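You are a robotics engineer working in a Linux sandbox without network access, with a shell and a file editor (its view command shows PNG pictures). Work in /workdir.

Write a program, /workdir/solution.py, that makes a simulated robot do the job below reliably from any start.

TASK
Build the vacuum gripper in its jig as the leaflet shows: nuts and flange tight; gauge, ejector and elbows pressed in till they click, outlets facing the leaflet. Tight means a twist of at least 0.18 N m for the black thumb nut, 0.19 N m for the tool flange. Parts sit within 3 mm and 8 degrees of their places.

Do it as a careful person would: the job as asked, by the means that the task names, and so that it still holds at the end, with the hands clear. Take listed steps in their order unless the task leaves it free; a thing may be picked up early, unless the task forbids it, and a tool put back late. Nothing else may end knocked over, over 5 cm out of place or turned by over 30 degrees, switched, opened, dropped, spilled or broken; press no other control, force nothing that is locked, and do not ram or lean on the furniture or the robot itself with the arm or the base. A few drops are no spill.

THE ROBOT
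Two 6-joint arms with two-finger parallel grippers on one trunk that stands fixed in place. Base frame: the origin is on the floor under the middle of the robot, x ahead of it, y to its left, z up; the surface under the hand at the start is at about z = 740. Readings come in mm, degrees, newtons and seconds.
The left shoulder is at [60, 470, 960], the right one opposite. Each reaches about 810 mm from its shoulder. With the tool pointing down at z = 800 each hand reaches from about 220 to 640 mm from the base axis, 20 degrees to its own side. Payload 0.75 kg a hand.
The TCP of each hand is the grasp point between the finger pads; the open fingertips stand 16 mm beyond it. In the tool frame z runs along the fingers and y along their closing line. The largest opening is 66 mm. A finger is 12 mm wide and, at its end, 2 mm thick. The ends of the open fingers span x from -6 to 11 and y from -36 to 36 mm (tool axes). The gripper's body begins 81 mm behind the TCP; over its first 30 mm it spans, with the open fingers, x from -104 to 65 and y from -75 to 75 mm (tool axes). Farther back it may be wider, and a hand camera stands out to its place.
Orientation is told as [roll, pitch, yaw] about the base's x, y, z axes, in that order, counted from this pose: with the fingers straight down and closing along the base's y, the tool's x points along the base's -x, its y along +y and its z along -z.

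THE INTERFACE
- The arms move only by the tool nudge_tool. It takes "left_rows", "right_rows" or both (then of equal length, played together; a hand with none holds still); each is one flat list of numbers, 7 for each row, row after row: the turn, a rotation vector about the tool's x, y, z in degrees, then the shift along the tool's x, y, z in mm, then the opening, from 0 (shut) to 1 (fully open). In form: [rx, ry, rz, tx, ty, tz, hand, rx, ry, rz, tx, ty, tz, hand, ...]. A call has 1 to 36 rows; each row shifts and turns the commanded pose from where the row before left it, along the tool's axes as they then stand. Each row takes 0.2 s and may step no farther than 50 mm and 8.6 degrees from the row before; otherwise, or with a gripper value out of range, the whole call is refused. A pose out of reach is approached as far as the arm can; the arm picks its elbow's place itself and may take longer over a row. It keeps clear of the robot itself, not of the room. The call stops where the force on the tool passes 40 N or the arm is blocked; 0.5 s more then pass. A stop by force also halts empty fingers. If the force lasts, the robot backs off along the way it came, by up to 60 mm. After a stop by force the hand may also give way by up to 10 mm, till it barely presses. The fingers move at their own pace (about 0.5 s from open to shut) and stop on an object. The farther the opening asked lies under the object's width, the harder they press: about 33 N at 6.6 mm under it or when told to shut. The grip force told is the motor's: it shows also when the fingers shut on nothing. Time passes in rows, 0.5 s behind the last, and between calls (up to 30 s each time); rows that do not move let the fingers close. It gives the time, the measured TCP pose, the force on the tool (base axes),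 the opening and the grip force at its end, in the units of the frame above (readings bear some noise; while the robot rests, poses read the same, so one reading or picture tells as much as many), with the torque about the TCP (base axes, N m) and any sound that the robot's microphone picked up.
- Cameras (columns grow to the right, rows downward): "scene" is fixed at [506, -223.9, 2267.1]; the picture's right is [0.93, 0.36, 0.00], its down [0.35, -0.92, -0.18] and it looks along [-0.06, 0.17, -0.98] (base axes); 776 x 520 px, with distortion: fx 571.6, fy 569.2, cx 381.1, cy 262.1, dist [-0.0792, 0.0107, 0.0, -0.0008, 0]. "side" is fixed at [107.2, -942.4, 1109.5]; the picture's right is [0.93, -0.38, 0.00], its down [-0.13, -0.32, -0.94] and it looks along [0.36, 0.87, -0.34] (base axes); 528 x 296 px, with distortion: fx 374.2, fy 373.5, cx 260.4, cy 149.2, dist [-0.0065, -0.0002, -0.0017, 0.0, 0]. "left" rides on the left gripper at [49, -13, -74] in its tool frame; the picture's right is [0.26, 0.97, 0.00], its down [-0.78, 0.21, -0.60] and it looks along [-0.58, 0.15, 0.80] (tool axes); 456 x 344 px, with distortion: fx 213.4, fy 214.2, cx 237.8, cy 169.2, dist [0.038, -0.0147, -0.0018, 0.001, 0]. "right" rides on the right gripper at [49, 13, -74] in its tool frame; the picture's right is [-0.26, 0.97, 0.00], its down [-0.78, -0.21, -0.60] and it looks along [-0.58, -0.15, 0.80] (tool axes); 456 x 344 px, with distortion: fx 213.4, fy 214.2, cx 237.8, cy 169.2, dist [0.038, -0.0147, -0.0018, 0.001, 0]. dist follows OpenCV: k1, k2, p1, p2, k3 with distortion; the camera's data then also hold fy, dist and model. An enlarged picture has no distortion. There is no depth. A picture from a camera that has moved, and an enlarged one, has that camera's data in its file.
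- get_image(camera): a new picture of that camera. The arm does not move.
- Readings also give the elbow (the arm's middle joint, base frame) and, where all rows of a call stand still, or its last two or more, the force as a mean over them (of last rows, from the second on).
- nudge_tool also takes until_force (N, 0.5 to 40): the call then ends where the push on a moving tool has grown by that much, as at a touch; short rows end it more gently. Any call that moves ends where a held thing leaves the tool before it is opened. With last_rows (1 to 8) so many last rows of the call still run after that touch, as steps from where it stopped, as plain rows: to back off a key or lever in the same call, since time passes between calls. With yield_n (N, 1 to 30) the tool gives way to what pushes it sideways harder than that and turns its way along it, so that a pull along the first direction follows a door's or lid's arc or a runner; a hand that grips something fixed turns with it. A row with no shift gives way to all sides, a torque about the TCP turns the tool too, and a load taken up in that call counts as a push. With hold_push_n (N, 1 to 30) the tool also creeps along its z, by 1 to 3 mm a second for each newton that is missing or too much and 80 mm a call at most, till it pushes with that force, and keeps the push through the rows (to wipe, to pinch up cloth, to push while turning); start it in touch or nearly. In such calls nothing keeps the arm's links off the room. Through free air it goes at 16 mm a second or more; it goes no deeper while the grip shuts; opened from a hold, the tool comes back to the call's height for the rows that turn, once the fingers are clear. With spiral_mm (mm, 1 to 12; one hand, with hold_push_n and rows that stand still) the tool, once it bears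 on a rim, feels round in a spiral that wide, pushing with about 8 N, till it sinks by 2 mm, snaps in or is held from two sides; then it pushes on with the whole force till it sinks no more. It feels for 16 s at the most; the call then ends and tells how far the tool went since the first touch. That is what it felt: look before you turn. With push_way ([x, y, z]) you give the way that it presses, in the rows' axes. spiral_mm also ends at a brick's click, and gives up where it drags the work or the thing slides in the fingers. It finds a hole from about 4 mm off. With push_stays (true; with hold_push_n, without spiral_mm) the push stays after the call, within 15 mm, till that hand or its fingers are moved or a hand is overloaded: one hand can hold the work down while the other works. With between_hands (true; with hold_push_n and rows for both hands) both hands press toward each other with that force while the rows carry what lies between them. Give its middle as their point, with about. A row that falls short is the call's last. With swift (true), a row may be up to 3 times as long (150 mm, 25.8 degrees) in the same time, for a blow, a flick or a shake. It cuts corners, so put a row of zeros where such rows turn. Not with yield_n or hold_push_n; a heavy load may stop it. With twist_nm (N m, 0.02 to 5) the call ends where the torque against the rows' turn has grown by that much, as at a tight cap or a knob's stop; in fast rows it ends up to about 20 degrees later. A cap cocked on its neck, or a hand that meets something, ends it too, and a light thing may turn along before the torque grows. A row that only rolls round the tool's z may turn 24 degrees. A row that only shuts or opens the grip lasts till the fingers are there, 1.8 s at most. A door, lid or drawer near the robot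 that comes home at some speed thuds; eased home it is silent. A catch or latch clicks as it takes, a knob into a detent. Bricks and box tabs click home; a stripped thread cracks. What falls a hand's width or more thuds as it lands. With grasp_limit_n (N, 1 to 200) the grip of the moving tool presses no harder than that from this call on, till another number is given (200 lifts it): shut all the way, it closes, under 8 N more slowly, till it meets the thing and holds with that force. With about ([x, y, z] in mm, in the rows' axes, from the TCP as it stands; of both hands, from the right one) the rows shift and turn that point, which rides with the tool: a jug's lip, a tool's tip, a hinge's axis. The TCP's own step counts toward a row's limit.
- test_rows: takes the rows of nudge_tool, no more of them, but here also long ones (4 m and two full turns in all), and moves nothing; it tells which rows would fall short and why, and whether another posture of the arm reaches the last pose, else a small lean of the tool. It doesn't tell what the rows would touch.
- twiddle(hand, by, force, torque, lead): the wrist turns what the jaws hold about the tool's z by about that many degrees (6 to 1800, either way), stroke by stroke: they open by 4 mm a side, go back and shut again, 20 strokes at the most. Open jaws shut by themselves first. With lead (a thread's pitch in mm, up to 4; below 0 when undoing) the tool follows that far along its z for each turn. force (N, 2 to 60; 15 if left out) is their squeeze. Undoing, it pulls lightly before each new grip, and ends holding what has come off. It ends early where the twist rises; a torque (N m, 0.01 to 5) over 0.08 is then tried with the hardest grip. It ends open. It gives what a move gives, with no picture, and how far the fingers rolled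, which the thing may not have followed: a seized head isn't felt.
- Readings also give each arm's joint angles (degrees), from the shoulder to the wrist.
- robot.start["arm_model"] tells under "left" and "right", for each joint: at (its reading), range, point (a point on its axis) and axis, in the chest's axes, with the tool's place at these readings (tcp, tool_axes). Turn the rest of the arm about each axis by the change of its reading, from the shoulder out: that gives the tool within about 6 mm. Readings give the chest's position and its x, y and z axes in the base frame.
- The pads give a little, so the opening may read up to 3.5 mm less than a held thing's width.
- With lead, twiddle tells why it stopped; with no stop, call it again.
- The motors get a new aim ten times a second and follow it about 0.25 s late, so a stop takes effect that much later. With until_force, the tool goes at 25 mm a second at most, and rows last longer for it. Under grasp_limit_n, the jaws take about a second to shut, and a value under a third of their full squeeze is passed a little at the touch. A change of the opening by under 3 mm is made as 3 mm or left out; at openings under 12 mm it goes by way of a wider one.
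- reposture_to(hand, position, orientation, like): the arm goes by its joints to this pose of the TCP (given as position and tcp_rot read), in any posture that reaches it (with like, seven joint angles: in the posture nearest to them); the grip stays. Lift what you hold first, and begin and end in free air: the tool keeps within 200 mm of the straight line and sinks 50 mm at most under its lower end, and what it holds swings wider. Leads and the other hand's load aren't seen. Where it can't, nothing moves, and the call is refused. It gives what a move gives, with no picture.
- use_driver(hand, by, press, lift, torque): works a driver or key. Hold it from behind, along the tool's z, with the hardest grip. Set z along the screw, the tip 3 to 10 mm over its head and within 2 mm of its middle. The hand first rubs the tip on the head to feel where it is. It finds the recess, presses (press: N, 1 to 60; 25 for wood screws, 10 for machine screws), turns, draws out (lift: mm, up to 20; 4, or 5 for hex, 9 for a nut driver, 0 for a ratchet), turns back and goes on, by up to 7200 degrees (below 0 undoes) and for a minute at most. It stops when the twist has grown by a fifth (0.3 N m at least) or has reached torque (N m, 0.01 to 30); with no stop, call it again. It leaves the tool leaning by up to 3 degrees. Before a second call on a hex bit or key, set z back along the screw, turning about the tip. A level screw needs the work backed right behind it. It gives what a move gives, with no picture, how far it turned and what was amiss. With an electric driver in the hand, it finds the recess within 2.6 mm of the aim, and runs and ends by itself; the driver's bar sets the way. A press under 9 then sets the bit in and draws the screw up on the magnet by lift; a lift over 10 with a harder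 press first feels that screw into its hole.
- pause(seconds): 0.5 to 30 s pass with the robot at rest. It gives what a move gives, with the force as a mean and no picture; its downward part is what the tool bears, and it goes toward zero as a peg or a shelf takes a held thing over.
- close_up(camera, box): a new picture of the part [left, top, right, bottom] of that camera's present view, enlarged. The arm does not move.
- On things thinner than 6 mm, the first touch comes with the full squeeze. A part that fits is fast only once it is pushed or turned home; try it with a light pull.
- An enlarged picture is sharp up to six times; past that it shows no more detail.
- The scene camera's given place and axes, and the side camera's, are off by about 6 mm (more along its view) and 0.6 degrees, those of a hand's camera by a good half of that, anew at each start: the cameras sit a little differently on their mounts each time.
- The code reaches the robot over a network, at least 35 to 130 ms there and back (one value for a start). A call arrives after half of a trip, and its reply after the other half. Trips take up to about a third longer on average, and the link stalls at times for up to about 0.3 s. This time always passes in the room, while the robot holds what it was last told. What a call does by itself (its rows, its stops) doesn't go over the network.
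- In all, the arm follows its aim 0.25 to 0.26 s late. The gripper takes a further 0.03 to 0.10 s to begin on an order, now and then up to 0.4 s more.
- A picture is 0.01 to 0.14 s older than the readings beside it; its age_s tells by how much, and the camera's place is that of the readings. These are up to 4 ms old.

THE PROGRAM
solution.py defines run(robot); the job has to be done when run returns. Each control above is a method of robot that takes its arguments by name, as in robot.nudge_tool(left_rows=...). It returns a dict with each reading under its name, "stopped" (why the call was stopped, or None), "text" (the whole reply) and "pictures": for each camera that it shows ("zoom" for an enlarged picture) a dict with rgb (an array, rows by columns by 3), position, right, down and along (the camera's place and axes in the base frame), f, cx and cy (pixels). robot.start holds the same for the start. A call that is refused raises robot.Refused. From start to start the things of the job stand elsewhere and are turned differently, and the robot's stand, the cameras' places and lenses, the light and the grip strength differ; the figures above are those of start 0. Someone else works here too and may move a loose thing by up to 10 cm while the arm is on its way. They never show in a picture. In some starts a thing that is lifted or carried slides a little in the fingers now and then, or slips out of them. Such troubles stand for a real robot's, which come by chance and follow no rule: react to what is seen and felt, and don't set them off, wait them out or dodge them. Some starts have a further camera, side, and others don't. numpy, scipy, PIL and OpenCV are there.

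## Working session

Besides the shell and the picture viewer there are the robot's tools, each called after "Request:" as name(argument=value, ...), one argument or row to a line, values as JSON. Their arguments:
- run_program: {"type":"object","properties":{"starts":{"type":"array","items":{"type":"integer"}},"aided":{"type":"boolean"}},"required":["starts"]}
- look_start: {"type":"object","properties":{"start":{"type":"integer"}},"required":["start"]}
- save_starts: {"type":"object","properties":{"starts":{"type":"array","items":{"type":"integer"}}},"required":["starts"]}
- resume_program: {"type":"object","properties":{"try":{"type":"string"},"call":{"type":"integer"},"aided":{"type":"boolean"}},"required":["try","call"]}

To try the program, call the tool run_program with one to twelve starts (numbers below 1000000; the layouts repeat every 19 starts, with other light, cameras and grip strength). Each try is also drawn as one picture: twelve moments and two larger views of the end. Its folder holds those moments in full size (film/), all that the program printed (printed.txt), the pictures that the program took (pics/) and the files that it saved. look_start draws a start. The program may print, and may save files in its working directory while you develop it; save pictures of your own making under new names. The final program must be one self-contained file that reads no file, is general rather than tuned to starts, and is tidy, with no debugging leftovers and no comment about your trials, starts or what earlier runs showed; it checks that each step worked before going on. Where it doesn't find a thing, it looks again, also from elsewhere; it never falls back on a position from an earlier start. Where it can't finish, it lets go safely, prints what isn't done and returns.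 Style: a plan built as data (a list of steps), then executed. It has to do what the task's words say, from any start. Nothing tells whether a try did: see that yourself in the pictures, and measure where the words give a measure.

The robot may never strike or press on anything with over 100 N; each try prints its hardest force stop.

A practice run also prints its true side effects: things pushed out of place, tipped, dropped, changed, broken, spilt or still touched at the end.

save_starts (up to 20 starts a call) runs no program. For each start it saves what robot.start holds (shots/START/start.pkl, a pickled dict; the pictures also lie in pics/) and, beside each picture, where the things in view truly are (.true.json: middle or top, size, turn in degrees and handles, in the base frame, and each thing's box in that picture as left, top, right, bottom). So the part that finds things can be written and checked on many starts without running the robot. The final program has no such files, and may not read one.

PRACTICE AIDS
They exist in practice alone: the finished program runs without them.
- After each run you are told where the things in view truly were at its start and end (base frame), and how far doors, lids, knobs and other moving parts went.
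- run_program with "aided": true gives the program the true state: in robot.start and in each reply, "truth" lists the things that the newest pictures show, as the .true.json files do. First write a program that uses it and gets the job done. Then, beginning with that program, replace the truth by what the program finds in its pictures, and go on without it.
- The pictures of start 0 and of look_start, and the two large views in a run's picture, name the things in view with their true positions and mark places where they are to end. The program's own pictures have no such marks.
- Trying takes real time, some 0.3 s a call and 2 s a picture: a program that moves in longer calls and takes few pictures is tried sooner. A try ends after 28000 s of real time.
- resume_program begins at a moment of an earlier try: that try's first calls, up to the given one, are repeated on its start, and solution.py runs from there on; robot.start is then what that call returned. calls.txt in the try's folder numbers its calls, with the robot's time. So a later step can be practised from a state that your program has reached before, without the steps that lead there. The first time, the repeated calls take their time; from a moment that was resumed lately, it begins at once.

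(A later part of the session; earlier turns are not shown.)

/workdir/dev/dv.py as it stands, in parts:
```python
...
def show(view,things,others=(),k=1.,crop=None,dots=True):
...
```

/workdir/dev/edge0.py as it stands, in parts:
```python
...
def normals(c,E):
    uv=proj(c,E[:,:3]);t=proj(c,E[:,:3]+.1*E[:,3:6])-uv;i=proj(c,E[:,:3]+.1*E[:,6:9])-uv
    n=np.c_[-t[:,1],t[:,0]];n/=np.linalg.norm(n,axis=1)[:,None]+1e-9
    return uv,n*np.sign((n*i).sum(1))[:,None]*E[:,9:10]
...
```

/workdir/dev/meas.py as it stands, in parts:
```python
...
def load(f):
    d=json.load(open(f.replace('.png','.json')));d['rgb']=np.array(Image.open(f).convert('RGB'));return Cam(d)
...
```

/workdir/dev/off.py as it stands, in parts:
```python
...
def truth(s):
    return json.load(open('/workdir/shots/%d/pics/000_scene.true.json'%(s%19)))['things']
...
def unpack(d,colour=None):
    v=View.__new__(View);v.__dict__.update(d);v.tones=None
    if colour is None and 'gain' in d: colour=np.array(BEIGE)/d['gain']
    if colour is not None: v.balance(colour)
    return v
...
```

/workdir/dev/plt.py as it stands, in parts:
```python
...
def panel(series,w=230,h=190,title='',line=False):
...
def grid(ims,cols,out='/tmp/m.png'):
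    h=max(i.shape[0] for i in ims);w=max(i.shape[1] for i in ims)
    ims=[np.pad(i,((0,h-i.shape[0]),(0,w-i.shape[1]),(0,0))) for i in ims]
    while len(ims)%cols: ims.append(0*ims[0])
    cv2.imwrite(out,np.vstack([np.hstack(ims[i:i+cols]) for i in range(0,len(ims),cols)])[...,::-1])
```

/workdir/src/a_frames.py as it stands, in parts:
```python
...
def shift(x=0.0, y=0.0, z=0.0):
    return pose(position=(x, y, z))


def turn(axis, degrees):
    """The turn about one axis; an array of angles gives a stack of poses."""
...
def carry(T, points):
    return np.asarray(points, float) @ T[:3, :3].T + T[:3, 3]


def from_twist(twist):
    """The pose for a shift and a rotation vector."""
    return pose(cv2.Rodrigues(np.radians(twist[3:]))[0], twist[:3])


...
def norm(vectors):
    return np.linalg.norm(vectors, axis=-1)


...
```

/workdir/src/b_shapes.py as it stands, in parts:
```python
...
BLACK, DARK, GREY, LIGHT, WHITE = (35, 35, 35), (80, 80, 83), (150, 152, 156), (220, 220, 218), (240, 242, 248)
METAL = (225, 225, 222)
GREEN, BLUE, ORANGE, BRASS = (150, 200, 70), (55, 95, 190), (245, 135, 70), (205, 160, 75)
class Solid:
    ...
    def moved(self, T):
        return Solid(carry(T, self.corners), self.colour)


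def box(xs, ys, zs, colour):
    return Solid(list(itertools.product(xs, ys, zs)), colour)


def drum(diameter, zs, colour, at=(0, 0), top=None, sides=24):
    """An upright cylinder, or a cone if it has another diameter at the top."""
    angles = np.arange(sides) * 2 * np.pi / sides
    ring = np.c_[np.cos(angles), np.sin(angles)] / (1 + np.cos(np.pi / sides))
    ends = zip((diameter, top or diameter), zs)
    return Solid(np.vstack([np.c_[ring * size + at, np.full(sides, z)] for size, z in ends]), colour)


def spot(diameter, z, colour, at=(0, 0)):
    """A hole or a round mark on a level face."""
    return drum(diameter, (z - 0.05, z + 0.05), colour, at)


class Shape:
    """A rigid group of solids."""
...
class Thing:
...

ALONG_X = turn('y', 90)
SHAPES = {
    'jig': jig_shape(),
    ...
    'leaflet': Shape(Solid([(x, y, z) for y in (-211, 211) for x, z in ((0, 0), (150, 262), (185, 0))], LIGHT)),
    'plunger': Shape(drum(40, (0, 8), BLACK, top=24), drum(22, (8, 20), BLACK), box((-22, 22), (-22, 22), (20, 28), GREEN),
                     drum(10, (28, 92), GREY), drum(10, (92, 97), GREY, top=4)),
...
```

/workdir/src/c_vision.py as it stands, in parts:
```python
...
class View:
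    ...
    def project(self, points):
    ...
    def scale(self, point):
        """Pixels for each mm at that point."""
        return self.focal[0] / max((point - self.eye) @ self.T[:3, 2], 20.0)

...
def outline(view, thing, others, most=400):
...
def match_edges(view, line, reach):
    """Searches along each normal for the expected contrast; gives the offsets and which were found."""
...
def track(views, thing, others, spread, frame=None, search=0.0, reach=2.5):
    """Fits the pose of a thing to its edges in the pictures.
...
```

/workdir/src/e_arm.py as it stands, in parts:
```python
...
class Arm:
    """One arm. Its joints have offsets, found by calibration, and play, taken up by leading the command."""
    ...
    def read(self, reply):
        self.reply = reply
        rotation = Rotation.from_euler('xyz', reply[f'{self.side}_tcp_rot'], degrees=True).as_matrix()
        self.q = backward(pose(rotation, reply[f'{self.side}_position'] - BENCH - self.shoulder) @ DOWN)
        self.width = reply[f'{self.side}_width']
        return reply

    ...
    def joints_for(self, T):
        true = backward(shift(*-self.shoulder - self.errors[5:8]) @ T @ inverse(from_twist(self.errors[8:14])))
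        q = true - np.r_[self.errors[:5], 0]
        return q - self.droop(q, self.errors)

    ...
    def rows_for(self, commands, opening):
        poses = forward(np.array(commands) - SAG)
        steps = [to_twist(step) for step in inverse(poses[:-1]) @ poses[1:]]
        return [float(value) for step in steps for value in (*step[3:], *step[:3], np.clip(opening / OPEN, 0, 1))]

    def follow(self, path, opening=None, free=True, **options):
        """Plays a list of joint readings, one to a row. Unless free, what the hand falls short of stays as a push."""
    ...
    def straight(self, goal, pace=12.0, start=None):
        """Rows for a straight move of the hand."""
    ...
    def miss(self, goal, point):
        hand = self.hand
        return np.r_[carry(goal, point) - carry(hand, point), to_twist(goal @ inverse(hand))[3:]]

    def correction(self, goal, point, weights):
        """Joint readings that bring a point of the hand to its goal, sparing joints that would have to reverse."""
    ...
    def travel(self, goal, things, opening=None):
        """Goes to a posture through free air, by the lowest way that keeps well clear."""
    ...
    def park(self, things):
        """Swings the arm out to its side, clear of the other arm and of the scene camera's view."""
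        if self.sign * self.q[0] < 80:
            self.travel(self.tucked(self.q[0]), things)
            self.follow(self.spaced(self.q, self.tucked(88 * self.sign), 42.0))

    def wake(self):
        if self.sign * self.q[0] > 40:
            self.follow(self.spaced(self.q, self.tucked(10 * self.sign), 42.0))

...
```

View /tmp/m.png

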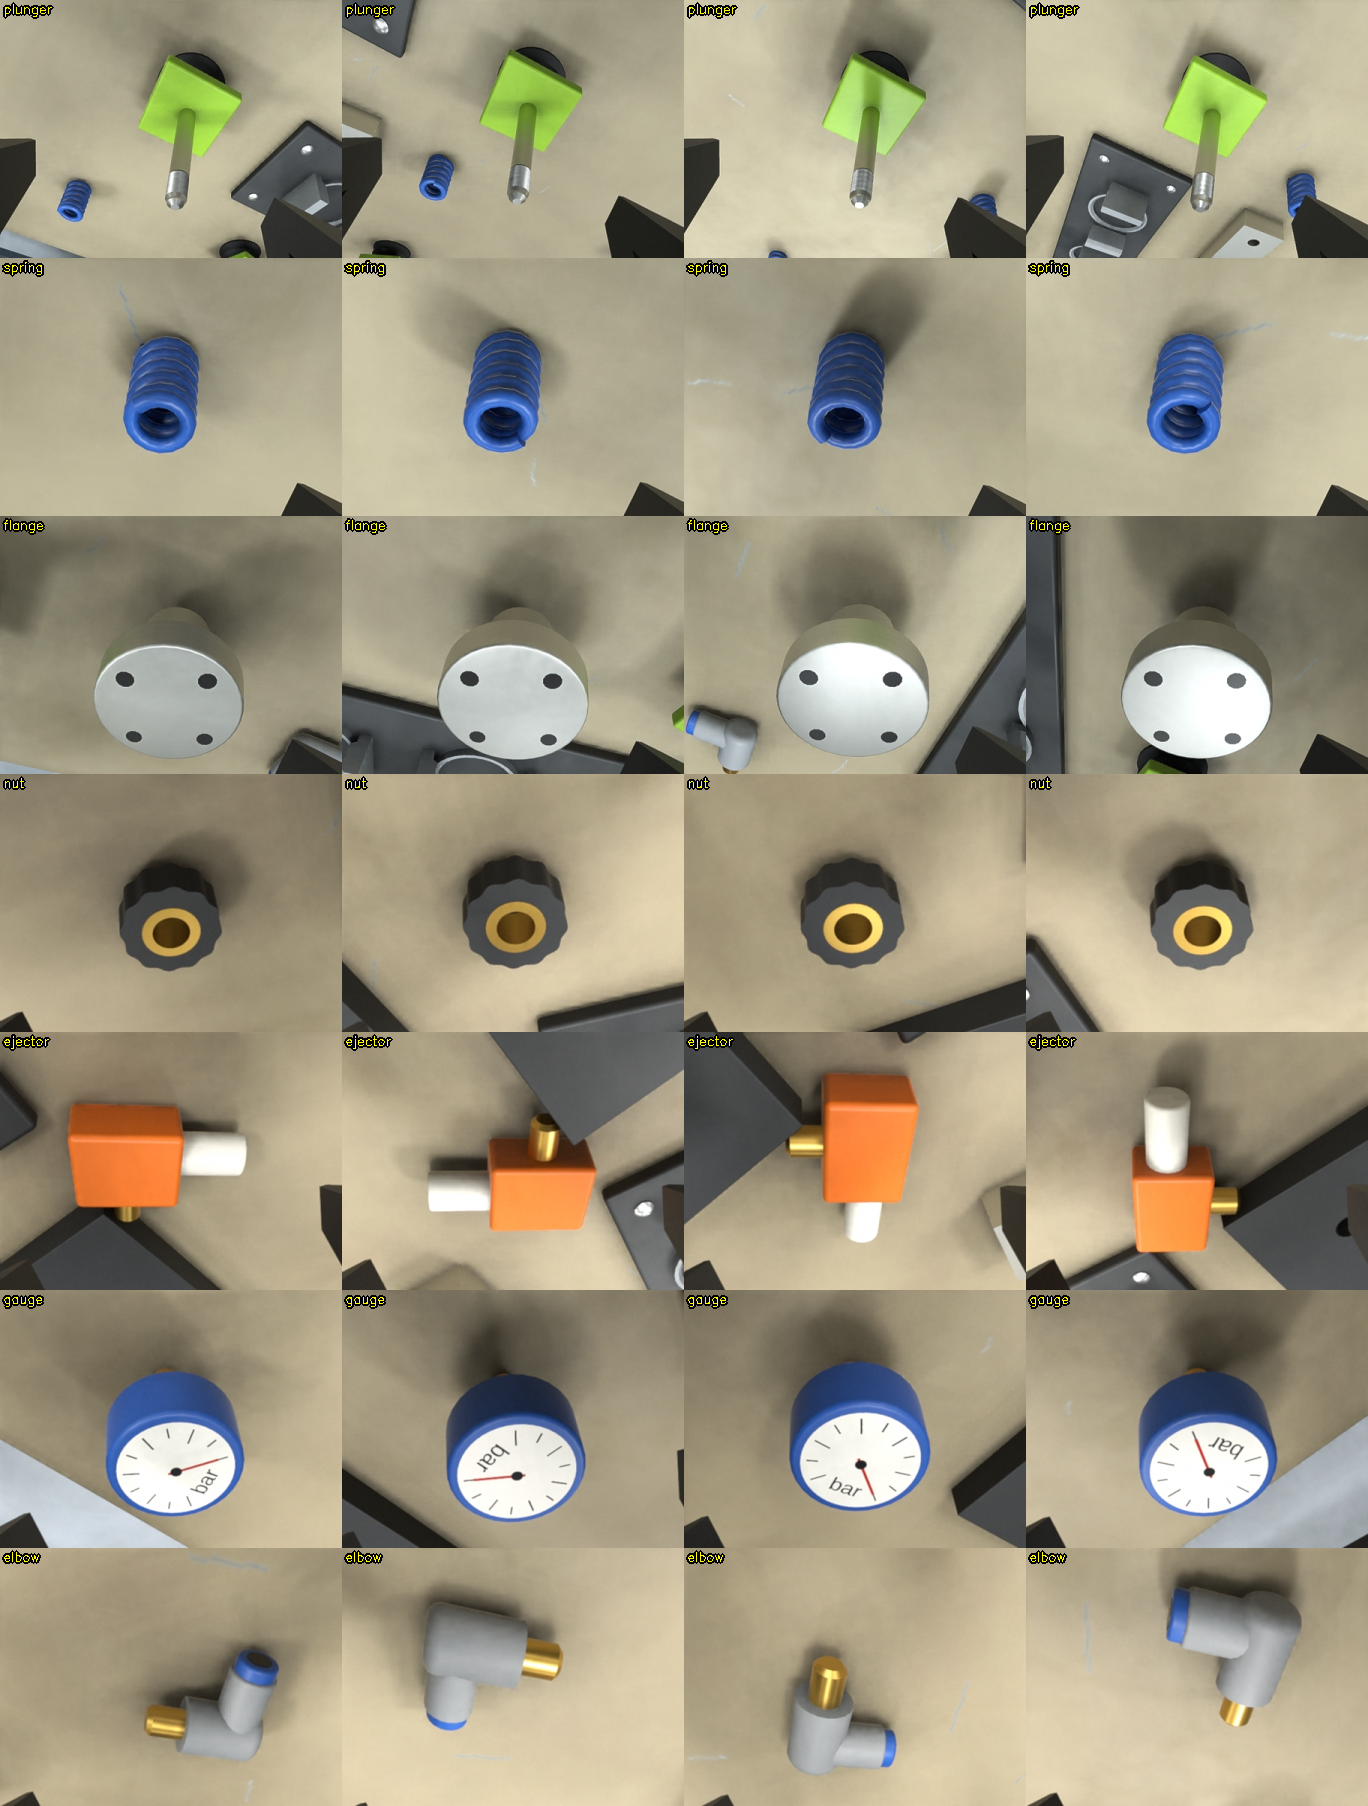

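View /tmp/mos0.png

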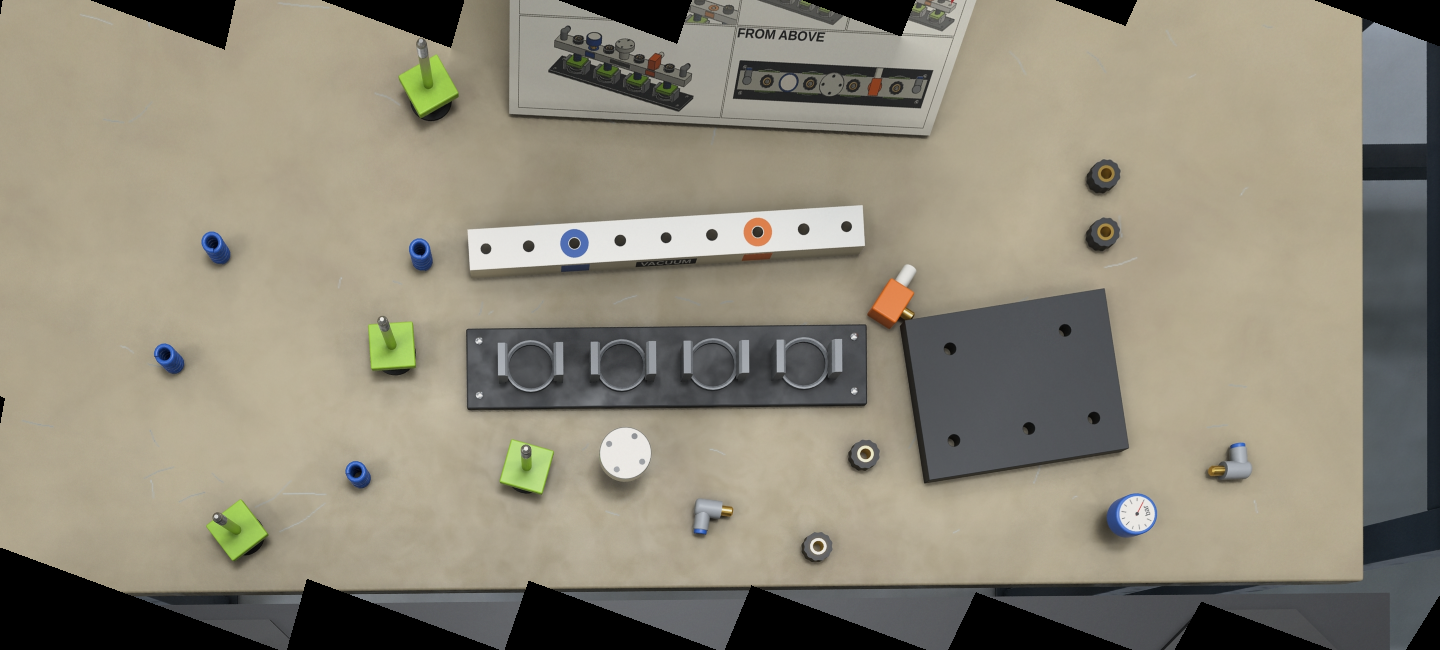

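```bash
cd /workdir; cat > dev/dims.py <<'E'
from off import *
from scipy.spatial import cKDTree
def fitdims(views,make,p0,T,spread,others=(),its=6,reach=(6,4,3,2,2,2),sig=1.5,per_view=True):
    names=list(p0);p=np.array([p0[n] for n in names],float);P0=p.copy();sp=np.array(spread,float)
    for it in range(its):
        mk=lambda p,T:Thing('x',make(**dict(zip(names,p))),T)
        th=mk(p,T);fr=shift(*th.middle);data=[]
        for v in views:
            l=outline(v,th,list(others),900);off,ok=match_edges(v,l,reach[it]);data.append((l.pixels[ok],(l.pixels+l.normals*off[:,None])[ok],l.normals[ok],l.points[ok]))
        e=np.concatenate([((a-b)*n).sum(1) for a,b,n,_ in data]);cols=[]
        for k in range(6):
            T2=fr@from_twist(.01*np.eye(6)[k])@inverse(fr)@T
            cols.append(np.concatenate([((v.project(carry(T2,P))-a)*n).sum(1) for v,(a,b,n,P) in zip(views,data)])/.01)
        c0=th.shape.corners
        for k in range(len(p)):
            c1=mk(p+.01*np.eye(len(p))[k],T).shape.corners;d=(c1-c0)/.01
            E=th.shape.edge_ends;tr=cKDTree(c0);i0=tr.query(E[:,0])[1];i1=tr.query(E[:,1])[1];col=[]
            for v,(a,b,n,P) in zip(views,data):
                w=E[:,1]-E[:,0];t=np.clip(((P[:,None]-E[:,0])*w).sum(-1)/(w*w).sum(-1),0,1);j=norm(P[:,None]-E[:,0]-t[...,None]*w).argmin(1);tt=t[np.arange(len(P)),j][:,None]
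                D=d[i0[j]]*(1-tt)+d[i1[j]]*tt
                col.append(((v.project(carry(T,P+.01*D))-a)*n).sum(1)/.01)
            cols.append(np.concatenate(col))
        J=np.stack(cols,1);pri=np.r_[sp,np.full(len(p),sig)]**-2.;x0=np.r_[np.zeros(6),p-P0]
        if per_view:
            X=np.zeros((len(e),2*len(views)));o=0
            for i,(v,(a,b,n,P)) in enumerate(zip(views,data)): X[o:o+len(n),2*i:2*i+2]=n*v.scale(th.middle);o+=len(n)
            J=np.c_[J,X];pri=np.r_[pri,np.full(X.shape[1],.3**-2)];x0=np.r_[x0,np.zeros(X.shape[1])]
        s=np.zeros(J.shape[1])
        for wd in (1,.5,.3,.3):
            w=1/(1+((e+J@s)/(wd*reach[it]))**2)**2*.5;H=J.T@(J*w[:,None])+np.diag(pri);s=-np.linalg.solve(H,J.T@(w*e)+pri*x0)
        T=fr@from_twist(s[:6])@inverse(fr)@T;p=p+s[6:6+len(p)]
    sd=np.sqrt(np.diag(inverse(H)))[6:]
    print(' '.join('%s=%.2f(%.2f)'%x for x in zip(names,p,sd)),'| res %.2f'%np.median(abs(e+J@s)),'pos',T[:3,3],'z-axis',T[:3,2],'views',s[6+len(p):])
    return Thing('x',make(**dict(zip(names,p))),T)
E
cat > /tmp/a.py <<'E'
import sys; sys.path.insert(0,'/workdir/dev')
from dims import *
D=pickle.load(open('/workdir/runs/011_start0/close.pkl','rb'))
V={k:[unpack(d) for d in D[k]] for k in D if k not in('left','right')}
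print([(t['name'],t.get('middle'),t.get('size'),t.get('turn')) for t in truth(0)][:30])
flat=(5,5,.01,.01,.01,10);ims=[]
def go(kind,make,p0,T,spread=flat,yaws=(0,),r=40,sp0=flat):
    best=None
    for y in yaws:
        th=Thing(kind,make(**p0),T@np.eye(4));c=th.middle;th=th.at(shift(*c)@turn('z',y)@shift(*-c)@T)
        f=track(V[kind],th,[],(10,10,.01,.01,.01,20),search=12,reach=4)
        f=track(V[kind],th.at(f.T),[],sp0,reach=2)
        if best is None or f.share>best.share: best=f
    print(kind,'%.2f'%best.share,end=' ')
    th=fitdims(V[kind],make,p0,best.T,spread)
    for v in V[kind][::2]: ims.append(show(v,[th],crop=(th.middle,r,340)))
go('plunger',lambda w,a,b,rod,tip,cone,dt,cup:Shape(drum(cup,(0,2),BLACK),drum(22,(2,a),BLACK),box((-w/2,w/2),(-w/2,w/2),(a,b),GREEN),drum(rod,(b,cone),GREY),drum(rod,(cone,tip),GREY,top=dt)),dict(w=44,a=20,b=28,rod=10,tip=97,cone=92,dt=4,cup=40),shift(439,329),yaws=(0,30,60),r=60)
go('spring',lambda d,h,di:Shape(drum(d,(0,h),BLUE),spot(di,h,BLACK)),dict(d=21,h=31,di=12),shift(432,551),r=25)
go('flange',lambda d,a,b,n:Shape(drum(10,(0,12),GREY),drum(n,(12,a),METAL),drum(d,(a,b),METAL)),dict(d=50,a=40,b=52,n=26),shift(325,102))
go('nut',lambda d,h,a,b:Shape(drum(d,(0,h),BLACK),spot(a,h,BRASS),spot(b,h+.05,BLACK)),dict(d=27.5,h=14,a=16,b=10),shift(331,-139),r=20)
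go('gauge',lambda d,a,b,f:Shape(drum(10,(0,12),BRASS),drum(17,(12,a),BRASS),drum(d,(a,b),BLUE),spot(f,b,WHITE)),dict(d=40,a=26,b=46,f=35),shift(263,-390),r=35)
ej=lambda w,l,b,sd,sz,sl,st,s0:Shape(drum(st,(0,2),BRASS,top=st).moved(shift(z=s0)),drum(st,(2,12),BRASS),box((-l,l),(-w,w),(12,b),ORANGE),drum(sd,(l,sl),WHITE).moved(shift(z=sz)@ALONG_X))
for sg in (90,-90):
  go('ejector',lambda w,l,b,sd,sz,sl,st,s0:Shape(drum(7,(s0,2),BRASS,top=st),drum(st,(2,12),BRASS),box((-l,l),(-w,w),(12,b),ORANGE),drum(sd,(l,sl),WHITE).moved(shift(z=sz)@ALONG_X)),dict(w=10,l=18,b=40,sd=14,sz=26,sl=40,st=10,s0=0),shift(487,-177,10)@turn('x',sg)@shift(-11,0,-20),yaws=range(0,360,30))
for sg in (90,-90):
  go('elbow',lambda d,b,od,oz,ol,cd,cl,st,s0:Shape(drum(7,(s0,2),BRASS,top=st),drum(st,(2,12),BRASS),drum(d,(12,b-3),GREY),drum(d,(b-3,b),GREY,top=d-6),drum(od,(0,ol),GREY).moved(shift(z=oz)@ALONG_X),drum(cd,(ol,cl),BLUE).moved(shift(z=oz)@ALONG_X)),dict(d=18,b=38,od=15,oz=29,ol=23,cd=14,cl=27,st=10,s0=0),shift(322,-490,9)@turn('x',sg)@shift(-9,0,-19),yaws=range(0,360,30),r=30,spread=(3,3,1,5,5,10))
grid(ims,4)
E
python3 /tmp/a.py
```

```text
[('suction plunger', None, [44.0, 44.0, 97.0], None), ('blue spring', None, [21.0, 21.0, 32.0], None), ('suction plunger', None, [44.0, 44.0, 97.0], None), ('blue spring', None, [21.0, 21.0, 32.0], None), ('suction plunger', None, [44.0, 44.0, 97.0], None), ('blue spring', None, [21.0, 21.0, 32.0], None), ('suction plunger', None, [44.0, 44.0, 97.0], None), ('blue spring', None, [21.0, 21.0, 32.0], None), ('vacuum bar', None, [390.0, 40.0, 20.0], None), ('black thumb nut', None, [28.0, 28.0, 14.0], None), ('black thumb nut', None, [28.0, 28.0, 14.0], None), ('black thumb nut', None, [28.0, 28.0, 14.0], None), ('black thumb nut', None, [28.0, 28.0, 14.0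], None), ('tool flange', None, [50.0, 50.0, 52.0], None), ('vacuum gauge', None, [40.0, 40.0, 46.0], None), ('vacuum ejector', None, [20.0, 58.0, 40.0], None)]
plunger 0.52 w=43.56(0.06) a=20.70(0.23) b=27.13(0.20) rod=9.70(0.06) tip=97.17(0.22) cone=92.17(0.33) dt=4.40(0.24) cup=41.86(0.17) | res 0.22 pos [438.91 328.55   0.  ] z-axis [0. 0. 1.] views [-0.4   0.13 -0.22  0.07 -0.24  0.09 -0.37  0.24]
spring 0.31 d=20.51(0.06) h=28.57(0.14) di=11.34(0.07) | res 0.54 pos [431.59 550.86   0.  ] z-axis [-0.  0.  1.] views [ 0.05  0.24 -0.12  0.19 -0.3   0.1  -0.2  -0.06]
flange 0.28 d=48.84(0.04) a=38.69(0.26) b=51.82(0.18) n=26.19(0.43) | res 0.36 pos [324.67 102.46  -0.  ] z-axis [-0.  0.  1.] views [-0.27 -0.1  -0.44  0.37 -0.43 -0.1  -0.4  -0.23]
nut 0.24 d=27.84(0.06) h=15.17(0.17) a=16.36(0.04) b=10.40(0.05) | res 0.26 pos [ 330.11 -138.4     0.01] z-axis [-0. -0.  1.] views [ 0.37 -0.03  0.43  0.11  0.44 -0.03  0.43  0.04]
gauge 0.22 d=39.33(0.05) a=27.29(0.15) b=45.68(0.13) f=33.87(0.03) | res 0.37 pos [ 261.32 -389.7     0.  ] z-axis [-0. -0.  1.] views [ 0.42  0.13  0.38  0.11  0.49 -0.08  0.37 -0.07]
ejector 0.29 w=9.73(0.16) l=17.69(0.04) b=39.70(0.05) sd=14.41(0.12) sz=24.00(0.09) sl=39.90(0.11) st=9.85(0.63) s0=0.00(1.50) | res 0.36 pos [ 493.85 -143.6    10.01] z-axis [-0.54 -0.84  0.  ] views [0.08 0.21 0.2  0.2  0.09 0.09 0.39 0.15]
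ejector 0.33 w=9.76(0.13) l=17.73(0.04) b=39.65(0.05) sd=14.22(0.10) sz=27.65(0.09) sl=39.29(0.10) st=7.92(0.12) s0=-0.11(0.13) | res 0.40 pos [ 465.75 -187.1    10.01] z-axis [ 0.54  0.84 -0.  ] views [0.15 0.07 0.08 0.27 0.19 0.18 0.3  0.37]
elbow 0.30 d=17.70(0.09) b=37.90(0.09) od=14.74(0.13) oz=28.86(0.08) ol=21.66(0.07) cd=12.22(0.11) cl=25.68(0.07) st=9.66(0.08) s0=0.13(0.07) | res 0.37 pos [ 310.5  -482.21    9.39] z-axis [ 0.02 -1.    0.  ] views [ 0.2   0.04  0.25 -0.22  0.41  0.05  0.24  0.07]
elbow 0.09 d=18.51(0.23) b=38.84(0.18) od=15.71(0.50) oz=29.53(0.33) ol=23.33(0.28) cd=13.05(0.74) cl=25.46(0.20) st=10.49(0.48) s0=1.26(0.21) | res 0.66 pos [ 314.89 -480.26   11.45] z-axis [ 0.42 -0.9  -0.1 ] views [-0.01  0.12 -0.02 -0.01  0.17 -0.06 -0.01 -0.06]
```

View /tmp/m.png

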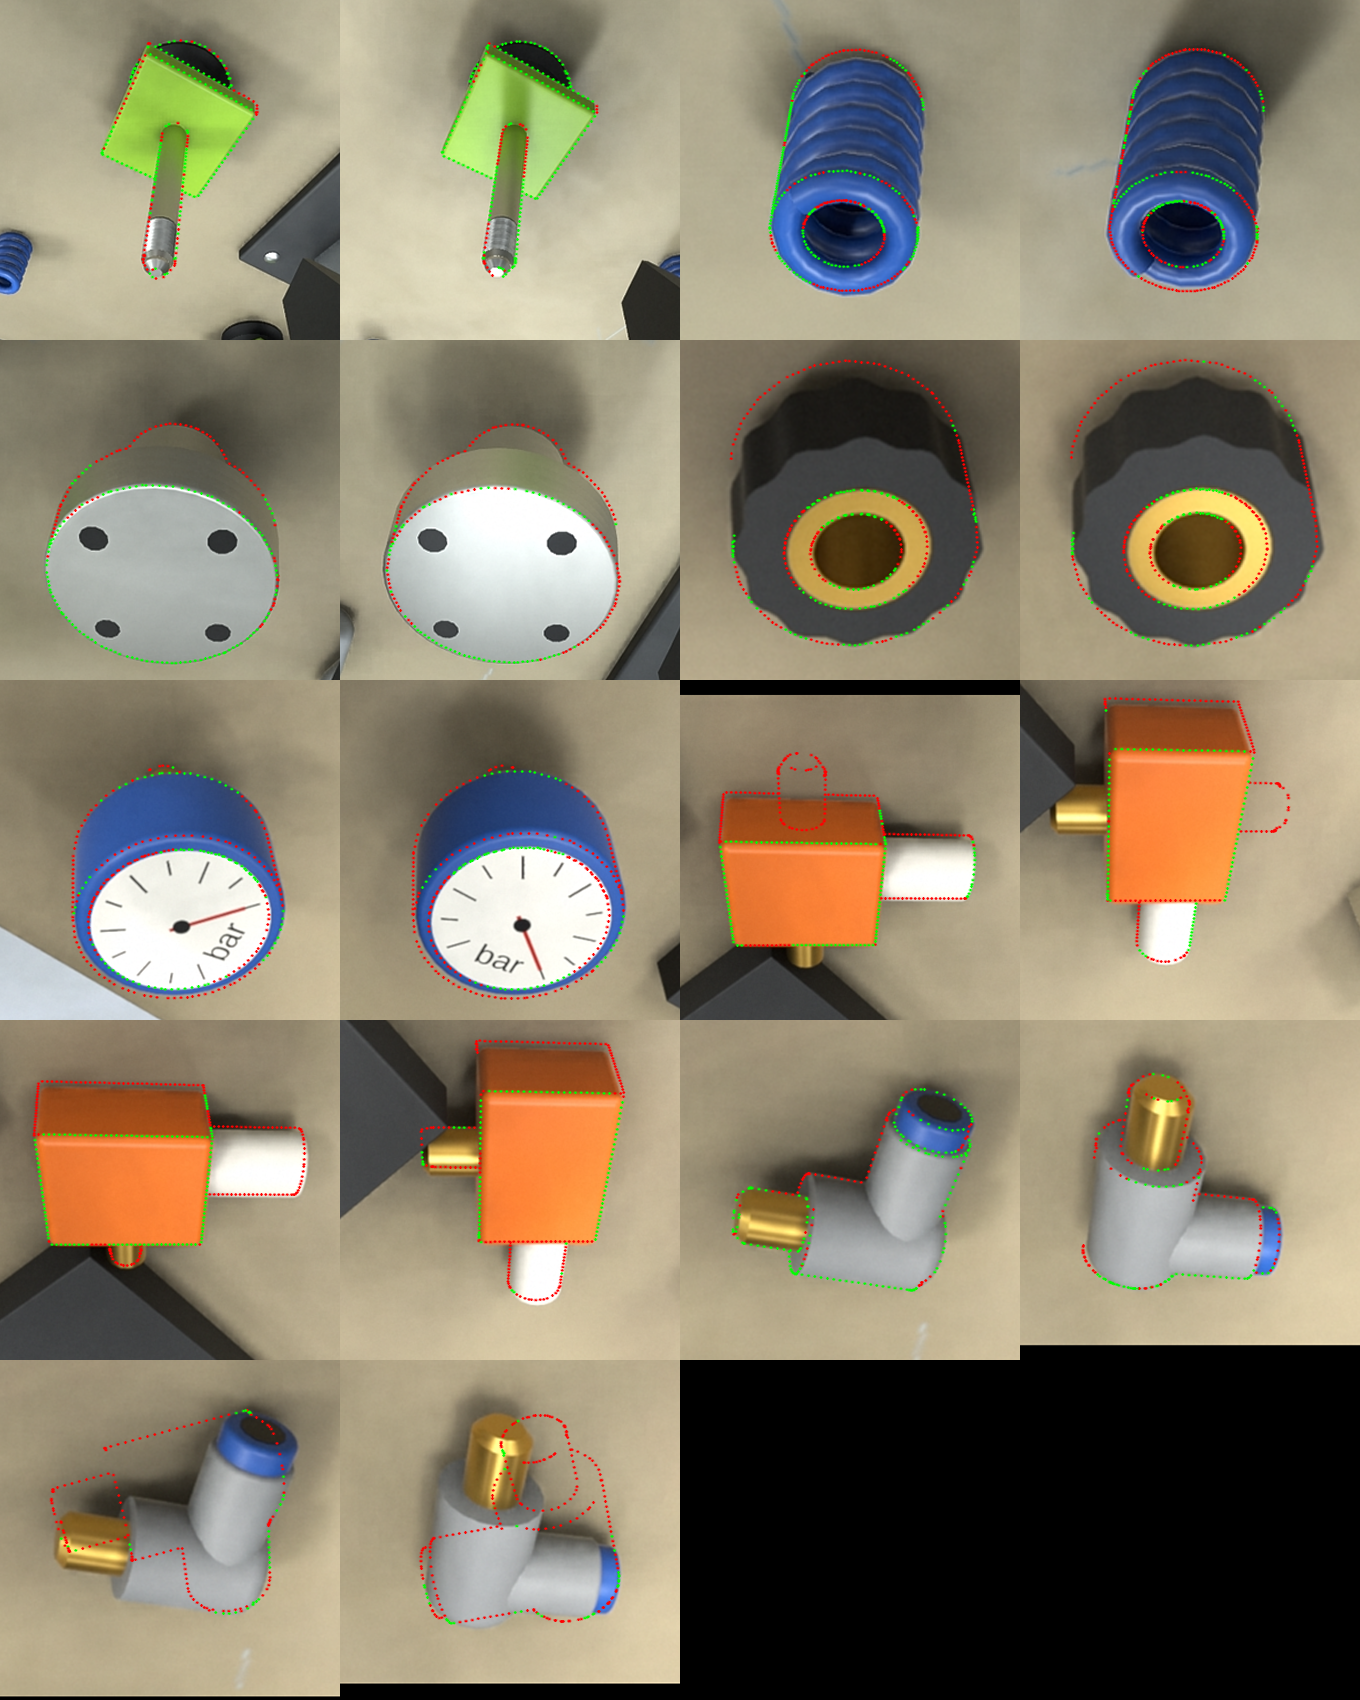

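```bash
cd /workdir; python3 - <<'E'
import re
s=open('src/b_shapes.py').read()
a=s.index("    'plunger': Shape(");b=s.index("}\n\n\nFINGER")
s=s[:a]+'''    'plunger': Shape(drum(42, (0, 8), BLACK, top=26), drum(22, (8, 20), BLACK), box((-21.8, 21.8), (-21.8, 21.8), (20.4, 27.5), GREEN),
                     drum(9.8, (27.5, 92), GREY), drum(9.8, (92, 97), GREY, top=4.4)),
    'spring': Shape(drum(20.6, (1, 29.5), BLUE), spot(11.5, 29.5, (20, 35, 90))),
    'nut': Shape(drum(27.2, (0, 14), BLACK), spot(16.4, 14, BRASS), spot(10.4, 14.05, (70, 50, 15))),
    'flange': Shape(*stem(GREY), drum(26, (12, 40), METAL), drum(49.4, (40, 52), METAL)),
    'gauge': Shape(*stem(BRASS), drum(17, (12, 26), BRASS), drum(39.5, (26.5, 45.7), BLUE), spot(34, 45.7, WHITE)),
    'ejector': Shape(*stem(BRASS), box((-17.8, 17.8), (-9.8, 9.8), (12.2, 39.8), ORANGE), outlet(14, (17.8, 39.8), 28, WHITE)),
    'elbow': Shape(*stem(BRASS), drum(17.8, (12, 35), GREY), drum(17.8, (35, 38), GREY, top=12),
                   outlet(14.8, (0, 22), 29, GREY), outlet(12.4, (22, 25.8), 29, BLUE)),
'''+s[b:]
s=s.replace('''ALONG_X = turn('y', 90)
''','''def stem(colour):
    return drum(7, (0, 2), colour, top=9.8), drum(9.8, (2, 12), colour)


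def outlet(diameter, xs, z, colour):
    return drum(diameter, xs, colour).moved(shift(z=z) @ turn('y', 90))


''')
open('src/b_shapes.py','w').write(s)
E
cat > solution.py <<'E'
import sys; sys.path.insert(0,'/workdir/dev')
from off import *
def run(robot):
    L=Arm(robot,'left');L.park([]);a=Arm(robot,'right');a.park([]);a.wake()
    H=shift(*a.shoulder[:2])@turn('z',25)@shift(520,0,150)@DOWN
    q0=a.joints_for(H);a.travel(q0,[]);cmd=q0+a.lead;out=[]
    def go(c):
        nonlocal cmd
        r=a.read(robot.nudge_tool(right_rows=a.rows_for([cmd,c+[0,0,0,0,0,3],c],66)));cmd=c;return r
    for j in range(6):
        base=cmd.copy();amp=(1.,2.,1.6,1.2,1.,1.2)[j]
        for s in np.r_[np.linspace(0,amp,9)[1:],np.linspace(amp,-amp,25)[1:],np.linspace(-amp,amp*.6,20)[1:],0]:
            r=go(base+s*np.eye(6)[j]);out.append((j,s,a.q.copy(),r['right_joint angles'],r['right_position']))
    pickle.dump(out,open('ramp.pkl','wb'))
E
```

```text
(no output)
```

Request:
run_program(
  starts=[0],
)

```text
start 0: the program ran to its end; ended at 333 s after 318 calls; force stops 0; side effects: none; picture: runs/013_start0/film.png
truly, at the start (base frame, mm): suction plunger middle [691.0, 283.0, 788.0], turned -151.0 degrees; blue spring middle [530.0, 293.0, 756.0], turned -170.0 degrees; suction plunger middle [437.0, 322.0, 788.0], turned 93.0 degrees; blue spring middle [430.0, 544.0, 756.0], turned 105.0 degrees; suction plunger middle [317.0, 191.0, 788.0], turned 164.0 degrees; blue spring middle [313.0, 358.0, 756.0], turned 104.0 degrees; suction plunger middle [258.0, 477.0, 788.0], turned -143.0 degrees; blue spring middle [539.0, 496.0, 756.0], turned -169.0 degrees; vacuum bar middle [542.0, 51.0, 750.0], turned -87.0 degrees; black thumb nut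 middle [603.0, -385.0, 747.0], turned -18.0 degrees; black thumb nut middle [546.0, -385.0, 747.0], turned -170.0 degrees; black thumb nut middle [238.0, -98.0, 747.0], turned -14.0 degrees; black thumb nut middle [329.0, -146.0, 747.0], turned 163.0 degrees; tool flange middle [323.0, 95.0, 766.0], turned 61.0 degrees; vacuum gauge middle [261.0, -397.0, 763.0], turned 18.0 degrees; vacuum ejector middle [485.0, -184.0, 750.0], turned -41.0 degrees
truly, at the end (base frame, mm): suction plunger middle [691.0, 283.0, 788.0], turned -151.0 degrees; blue spring middle [530.0, 293.0, 756.0], turned -170.0 degrees; suction plunger middle [437.0, 322.0, 788.0], turned 93.0 degrees; blue spring middle [430.0, 544.0, 756.0], turned 105.0 degrees; suction plunger middle [317.0, 191.0, 788.0], turned 164.0 degrees; blue spring middle [313.0, 358.0, 756.0], turned 104.0 degrees; suction plunger middle [258.0, 477.0, 788.0], turned -143.0 degrees; blue spring middle [539.0, 496.0, 756.0], turned -169.0 degrees; vacuum bar middle [542.0, 51.0, 750.0], turned -87.0 degrees; black thumb nut middle [603.0, -385.0, 747.0], turned -18.0 degrees; black thumb nut middle [546.0, -385.0, 747.0], turned -170.0 degrees; black thumb nut middle [238.0, -98.0, 747.0], turned -14.0 degrees; black thumb nut middle [329.0, -146.0, 747.0], turned 163.0 degrees; tool flange middle [323.0, 95.0, 766.0], turned 61.0 degrees; vacuum gauge middle [261.0, -397.0, 763.0], turned 18.0 degrees; vacuum ejector middle [485.0, -184.0, 750.0], turned -41.0 degrees
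```

```bash
cd /workdir; cat > /tmp/a.py <<'E'
import sys; sys.path.insert(0,'/workdir/dev')
from off import *
ims=[]
for r in ('012','013'):
  out=pickle.load(open('/workdir/runs/%s_start0/ramp.pkl'%r,'rb'))
  for j in range(6):
    o=[e for e in out if e[0]==j];s=np.array([e[1] for e in o]);q=np.array([e[2] for e in o]);q-=q[0]
    ims.append(panel([(s,q[:,k]) for k in range(6)],w=230,h=230,title='%s j%d'%(r,j),line=True))
grid(ims,6)
E
python3 /tmp/a.py
```

```text
(no output)
```

View /tmp/m.png

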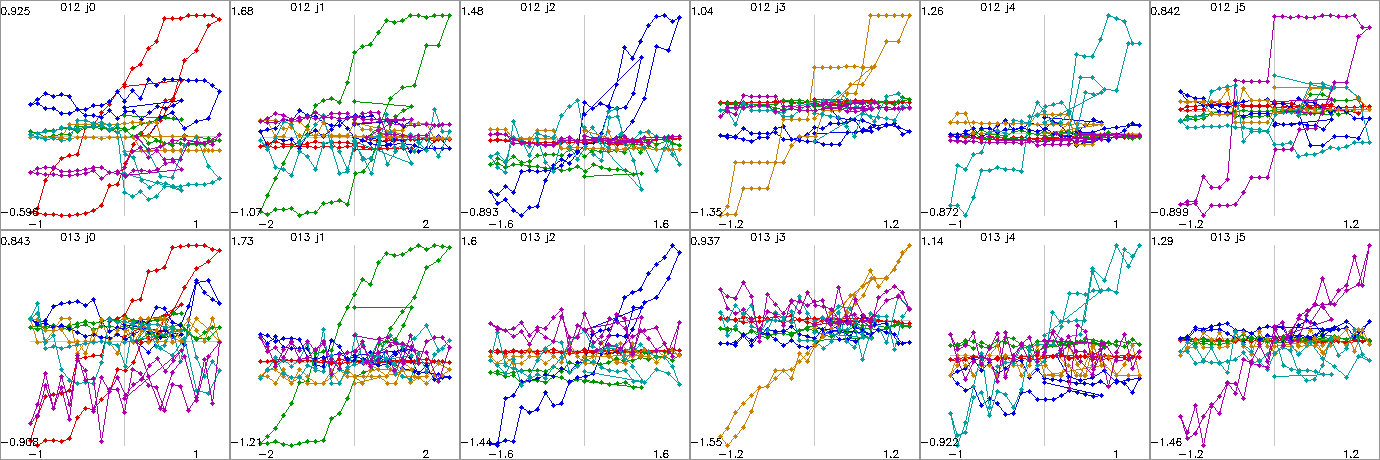

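```bash
cd /workdir; cat > /tmp/a.py <<'E'
import sys; sys.path.insert(0,'/workdir/dev')
from off import *
out=pickle.load(open('/workdir/runs/013_start0/ramp.pkl','rb'))
o=[e for e in out if e[0]==0]
for e in o[:36]: print('%.2f'%e[1],e[2],np.array(e[3]),np.array(e[4]))
E
python3 /tmp/a.py
```

```text
0.12 [24.89 49.47 55.66  0.42 75.76  0.29] [24.9 38.4  0.  66.8  0.4 75.9  0.2] [ 530.1 -250.2  880.4]
0.25 [24.93 49.54 55.56  0.62 75.9  -0.02] [24.9 38.4  0.  66.8  0.6 75.9 -0.1] [ 529.6 -249.3  880.3]
0.38 [24.95 49.51 55.7   0.62 75.69 -0.3 ] [25.  38.4  0.  66.8  0.6 75.8 -0.3] [ 529.6 -249.1  879.9]
0.50 [25.14 49.56 55.71  0.52 75.63  0.01] [25.1 38.4  0.  66.9  0.5 75.7 -0.1] [ 529.1 -247.8  879.4]
0.62 [25.36 49.58 55.63  0.42 75.79  0.16] [25.4 38.4  0.  66.9  0.4 75.7  0.2] [ 528.2 -246.4  879.6]
0.75 [25.53 49.5  56.18  0.62 75.33 -0.22] [25.5 38.4  0.  67.3  0.6 75.4 -0.2] [ 526.4 -244.8  877.6]
0.88 [25.59 49.5  56.19  0.52 75.31  0.16] [25.6 38.4  0.  67.3  0.5 75.4  0.2] [ 526.3 -244.6  877.5]
1.00 [25.69 49.6  55.99  0.42 75.5   0.28] [25.7 38.4  0.  67.3  0.4 75.4  0.2] [ 526.2 -244.1  877.6]
0.92 [25.7  49.59 56.02  0.62 75.58 -0.26] [25.7 38.4  0.  67.3  0.6 75.5 -0.3] [ 525.5 -243.6  877.5]
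0.83 [25.74 49.56 56.09  0.42 75.45  0.13] [25.7 38.4  0.  67.3  0.4 75.5  0.1] [ 525.8 -243.8  877.5]
0.75 [25.73 49.49 56.2   0.51 75.62 -0.2 ] [25.7 38.4  0.  67.3  0.5 75.7 -0.2] [ 524.8 -244.   877.6]
0.67 [25.73 49.54 55.96  0.61 75.9  -0.32] [25.7 38.4  0.  67.1  0.6 76.  -0.3] [ 524.7 -243.6  878.3]
0.58 [25.72 49.62 55.8   0.52 75.58 -0.1 ] [25.7 38.4  0.  67.1  0.5 75.5 -0.2] [ 526.5 -243.2  878.4]
0.50 [25.71 49.61 55.82  0.41 75.87 -0.09] [25.7 38.4  0.  67.1  0.4 75.8 -0.1] [ 525.7 -244.1  878.4]
0.42 [25.54 49.53 55.95  0.62 75.73 -0.31] [25.6 38.4  0.  67.1  0.6 75.8 -0.3] [ 526.1 -244.9  878.5]
0.33 [25.52 49.52 55.96  0.52 75.72 -0.11] [25.5 38.4  0.  67.1  0.5 75.8 -0.1] [ 526.3 -245.4  878.5]
0.25 [25.5  49.6  55.82  0.41 75.88 -0.1 ] [25.5 38.4  0.  67.1  0.4 75.9 -0.1] [ 526.5 -245.8  878.5]
0.17 [25.26 49.58 55.84  0.62 75.88  0.01] [25.3 38.4  0.  67.1  0.6 75.9  0. ] [ 527.1 -247.2  878.6]
0.08 [25.25 49.58 55.81  0.42 75.91  0.04] [25.3 38.4  0.  67.   0.4 75.9  0. ] [ 527.5 -247.9  878.7]
0.00 [25.12 49.61 55.76  0.61 75.93 -0.33] [25.1 38.4  0.  67.   0.7 75.9 -0.4] [ 527.8 -248.3  878.7]
-0.08 [25.09 49.6  55.78  0.52 75.92 -0.13] [25.1 38.4  0.  67.   0.5 75.9 -0.2] [ 528.  -248.8  878.7]
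-0.17 [25.07 49.61 55.75  0.41 75.95 -0.13] [25.1 38.4  0.  67.   0.4 75.9 -0.2] [ 528.3 -249.3  878.8]
-0.25 [24.77 49.6  55.83  0.61 75.57 -0.59] [24.8 38.4  0.  67.   0.6 75.7 -0.6] [ 530.  -250.8  878.4]
-0.33 [24.77 49.58 56.03  0.41 75.39 -0.04] [24.8 38.4  0.  67.2  0.5 75.5 -0.1] [ 530.  -251.5  877.6]
-0.42 [24.75 49.62 55.98  0.41 75.4  -0.05] [24.8 38.4  0.  67.2  0.4 75.4 -0.1] [ 530.2 -251.6  877.5]
-0.50 [24.74 49.6  56.01  0.31 75.39  0.16] [24.7 38.4  0.  67.2  0.4 75.4  0.1] [ 530.3 -252.   877.5]
-0.58 [24.46 49.58 56.01  0.62 75.42 -0.39] [24.5 38.4  0.  67.2  0.6 75.4 -0.4] [ 530.9 -253.4  877.7]
-0.67 [24.44 49.59 55.99  0.62 75.52 -0.12] [24.5 38.4  0.  67.2  0.6 75.5 -0.1] [ 530.7 -253.7  877.7]
-0.75 [24.43 49.61 55.97  0.51 75.82 -0.3 ] [24.4 38.4  0.  67.2  0.5 75.8 -0.3] [ 530.  -254.5  877.6]
-0.83 [24.41 49.61 55.84  0.42 75.75  0.01] [24.4 38.4  0.  67.1  0.4 75.8 -0.1] [ 531.  -254.6  878.3]
-0.92 [24.23 49.57 55.83  0.41 76.   -0.27] [24.3 38.4  0.  67.   0.4 76.  -0.3] [ 531.  -256.4  878.7]
-1.00 [24.02 49.59 55.85  0.61 75.96 -0.43] [24.  38.4  0.  67.   0.6 76.  -0.4] [ 531.5 -257.5  878.4]
-0.92 [23.98 49.61 55.81  0.61 76.09 -0.36] [24.  38.4  0.  67.   0.6 76.1 -0.4] [ 531.4 -257.9  878.5]
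-0.83 [24.03 49.59 55.82  0.52 75.69 -0.1 ] [24.  38.4  0.  67.   0.6 75.7 -0.2] [ 532.6 -257.3  878.6]
-0.75 [24.02 49.61 55.78  0.51 75.71 -0.3 ] [24.  38.4  0.  67.   0.5 75.8 -0.3] [ 532.7 -257.3  878.6]
-0.66 [24.01 49.6  55.8   0.52 75.7  -0.02] [24.  38.4  0.  67.   0.5 75.8 -0.1] [ 532.7 -257.4  878.6]
```

```bash
cd /workdir; sed -i 's/^PLAY = .*/PLAY = np.array([0.28, 0.8, 0.25, 0.08, 0.05, 0.2])/' src/e_arm.py; cat > solution.py <<'E'
import sys; sys.path.insert(0,'/workdir/dev')
from off import *
def run(robot):
    L=Arm(robot,'left');L.park([]);a=Arm(robot,'right');a.park([]);a.wake()
    rng=np.random.default_rng(1);out=[];pt=np.array([0,0,25.]);w=1/np.array([.5,.5,1.5,1.5,1.5,1.5])
    for n in range(36):
        r=rng.uniform(380,590);lean=rng.choice([0,0,-25,-45]) 
        H=shift(*a.shoulder[:2])@turn('z',rng.uniform(10,60))@shift(r,0,160)@turn('y',lean)@turn('z',rng.uniform(-60,60))@DOWN
        a.travel(a.joints_for(shift(z=30)@H),[]);a.follow(a.straight(H));rec=[a.miss(H,pt)];mode=n%3
        for k in range(4):
            q=a.correction(H,pt,w)
            if mode==1: q=a.q+.7*(q-a.q)
            a.follow([q] if mode<2 else [q+[0,0,0,0,0,2],q]);rec.append(a.miss(H,pt))
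        G=shift(z=-8)@a.hand;a.follow(a.straight(G,4.));rec.append(a.miss(G,pt))
        a.follow([a.q]);rec.append(a.miss(G,pt))
        out.append((mode,r,lean,np.array(rec)))
    pickle.dump(out,open('s.pkl','wb'))
    for m in range(3):
        R=np.array([o[3] for o in out if o[0]==m]);print(m,'xy',np.sqrt((R[...,:2]**2).sum(-1).mean(0)),'z',np.sqrt((R[...,2]**2).mean(0)),'ang',np.sqrt((R[...,3:]**2).sum(-1).mean(0)))
E
```

```text
(no output)
```

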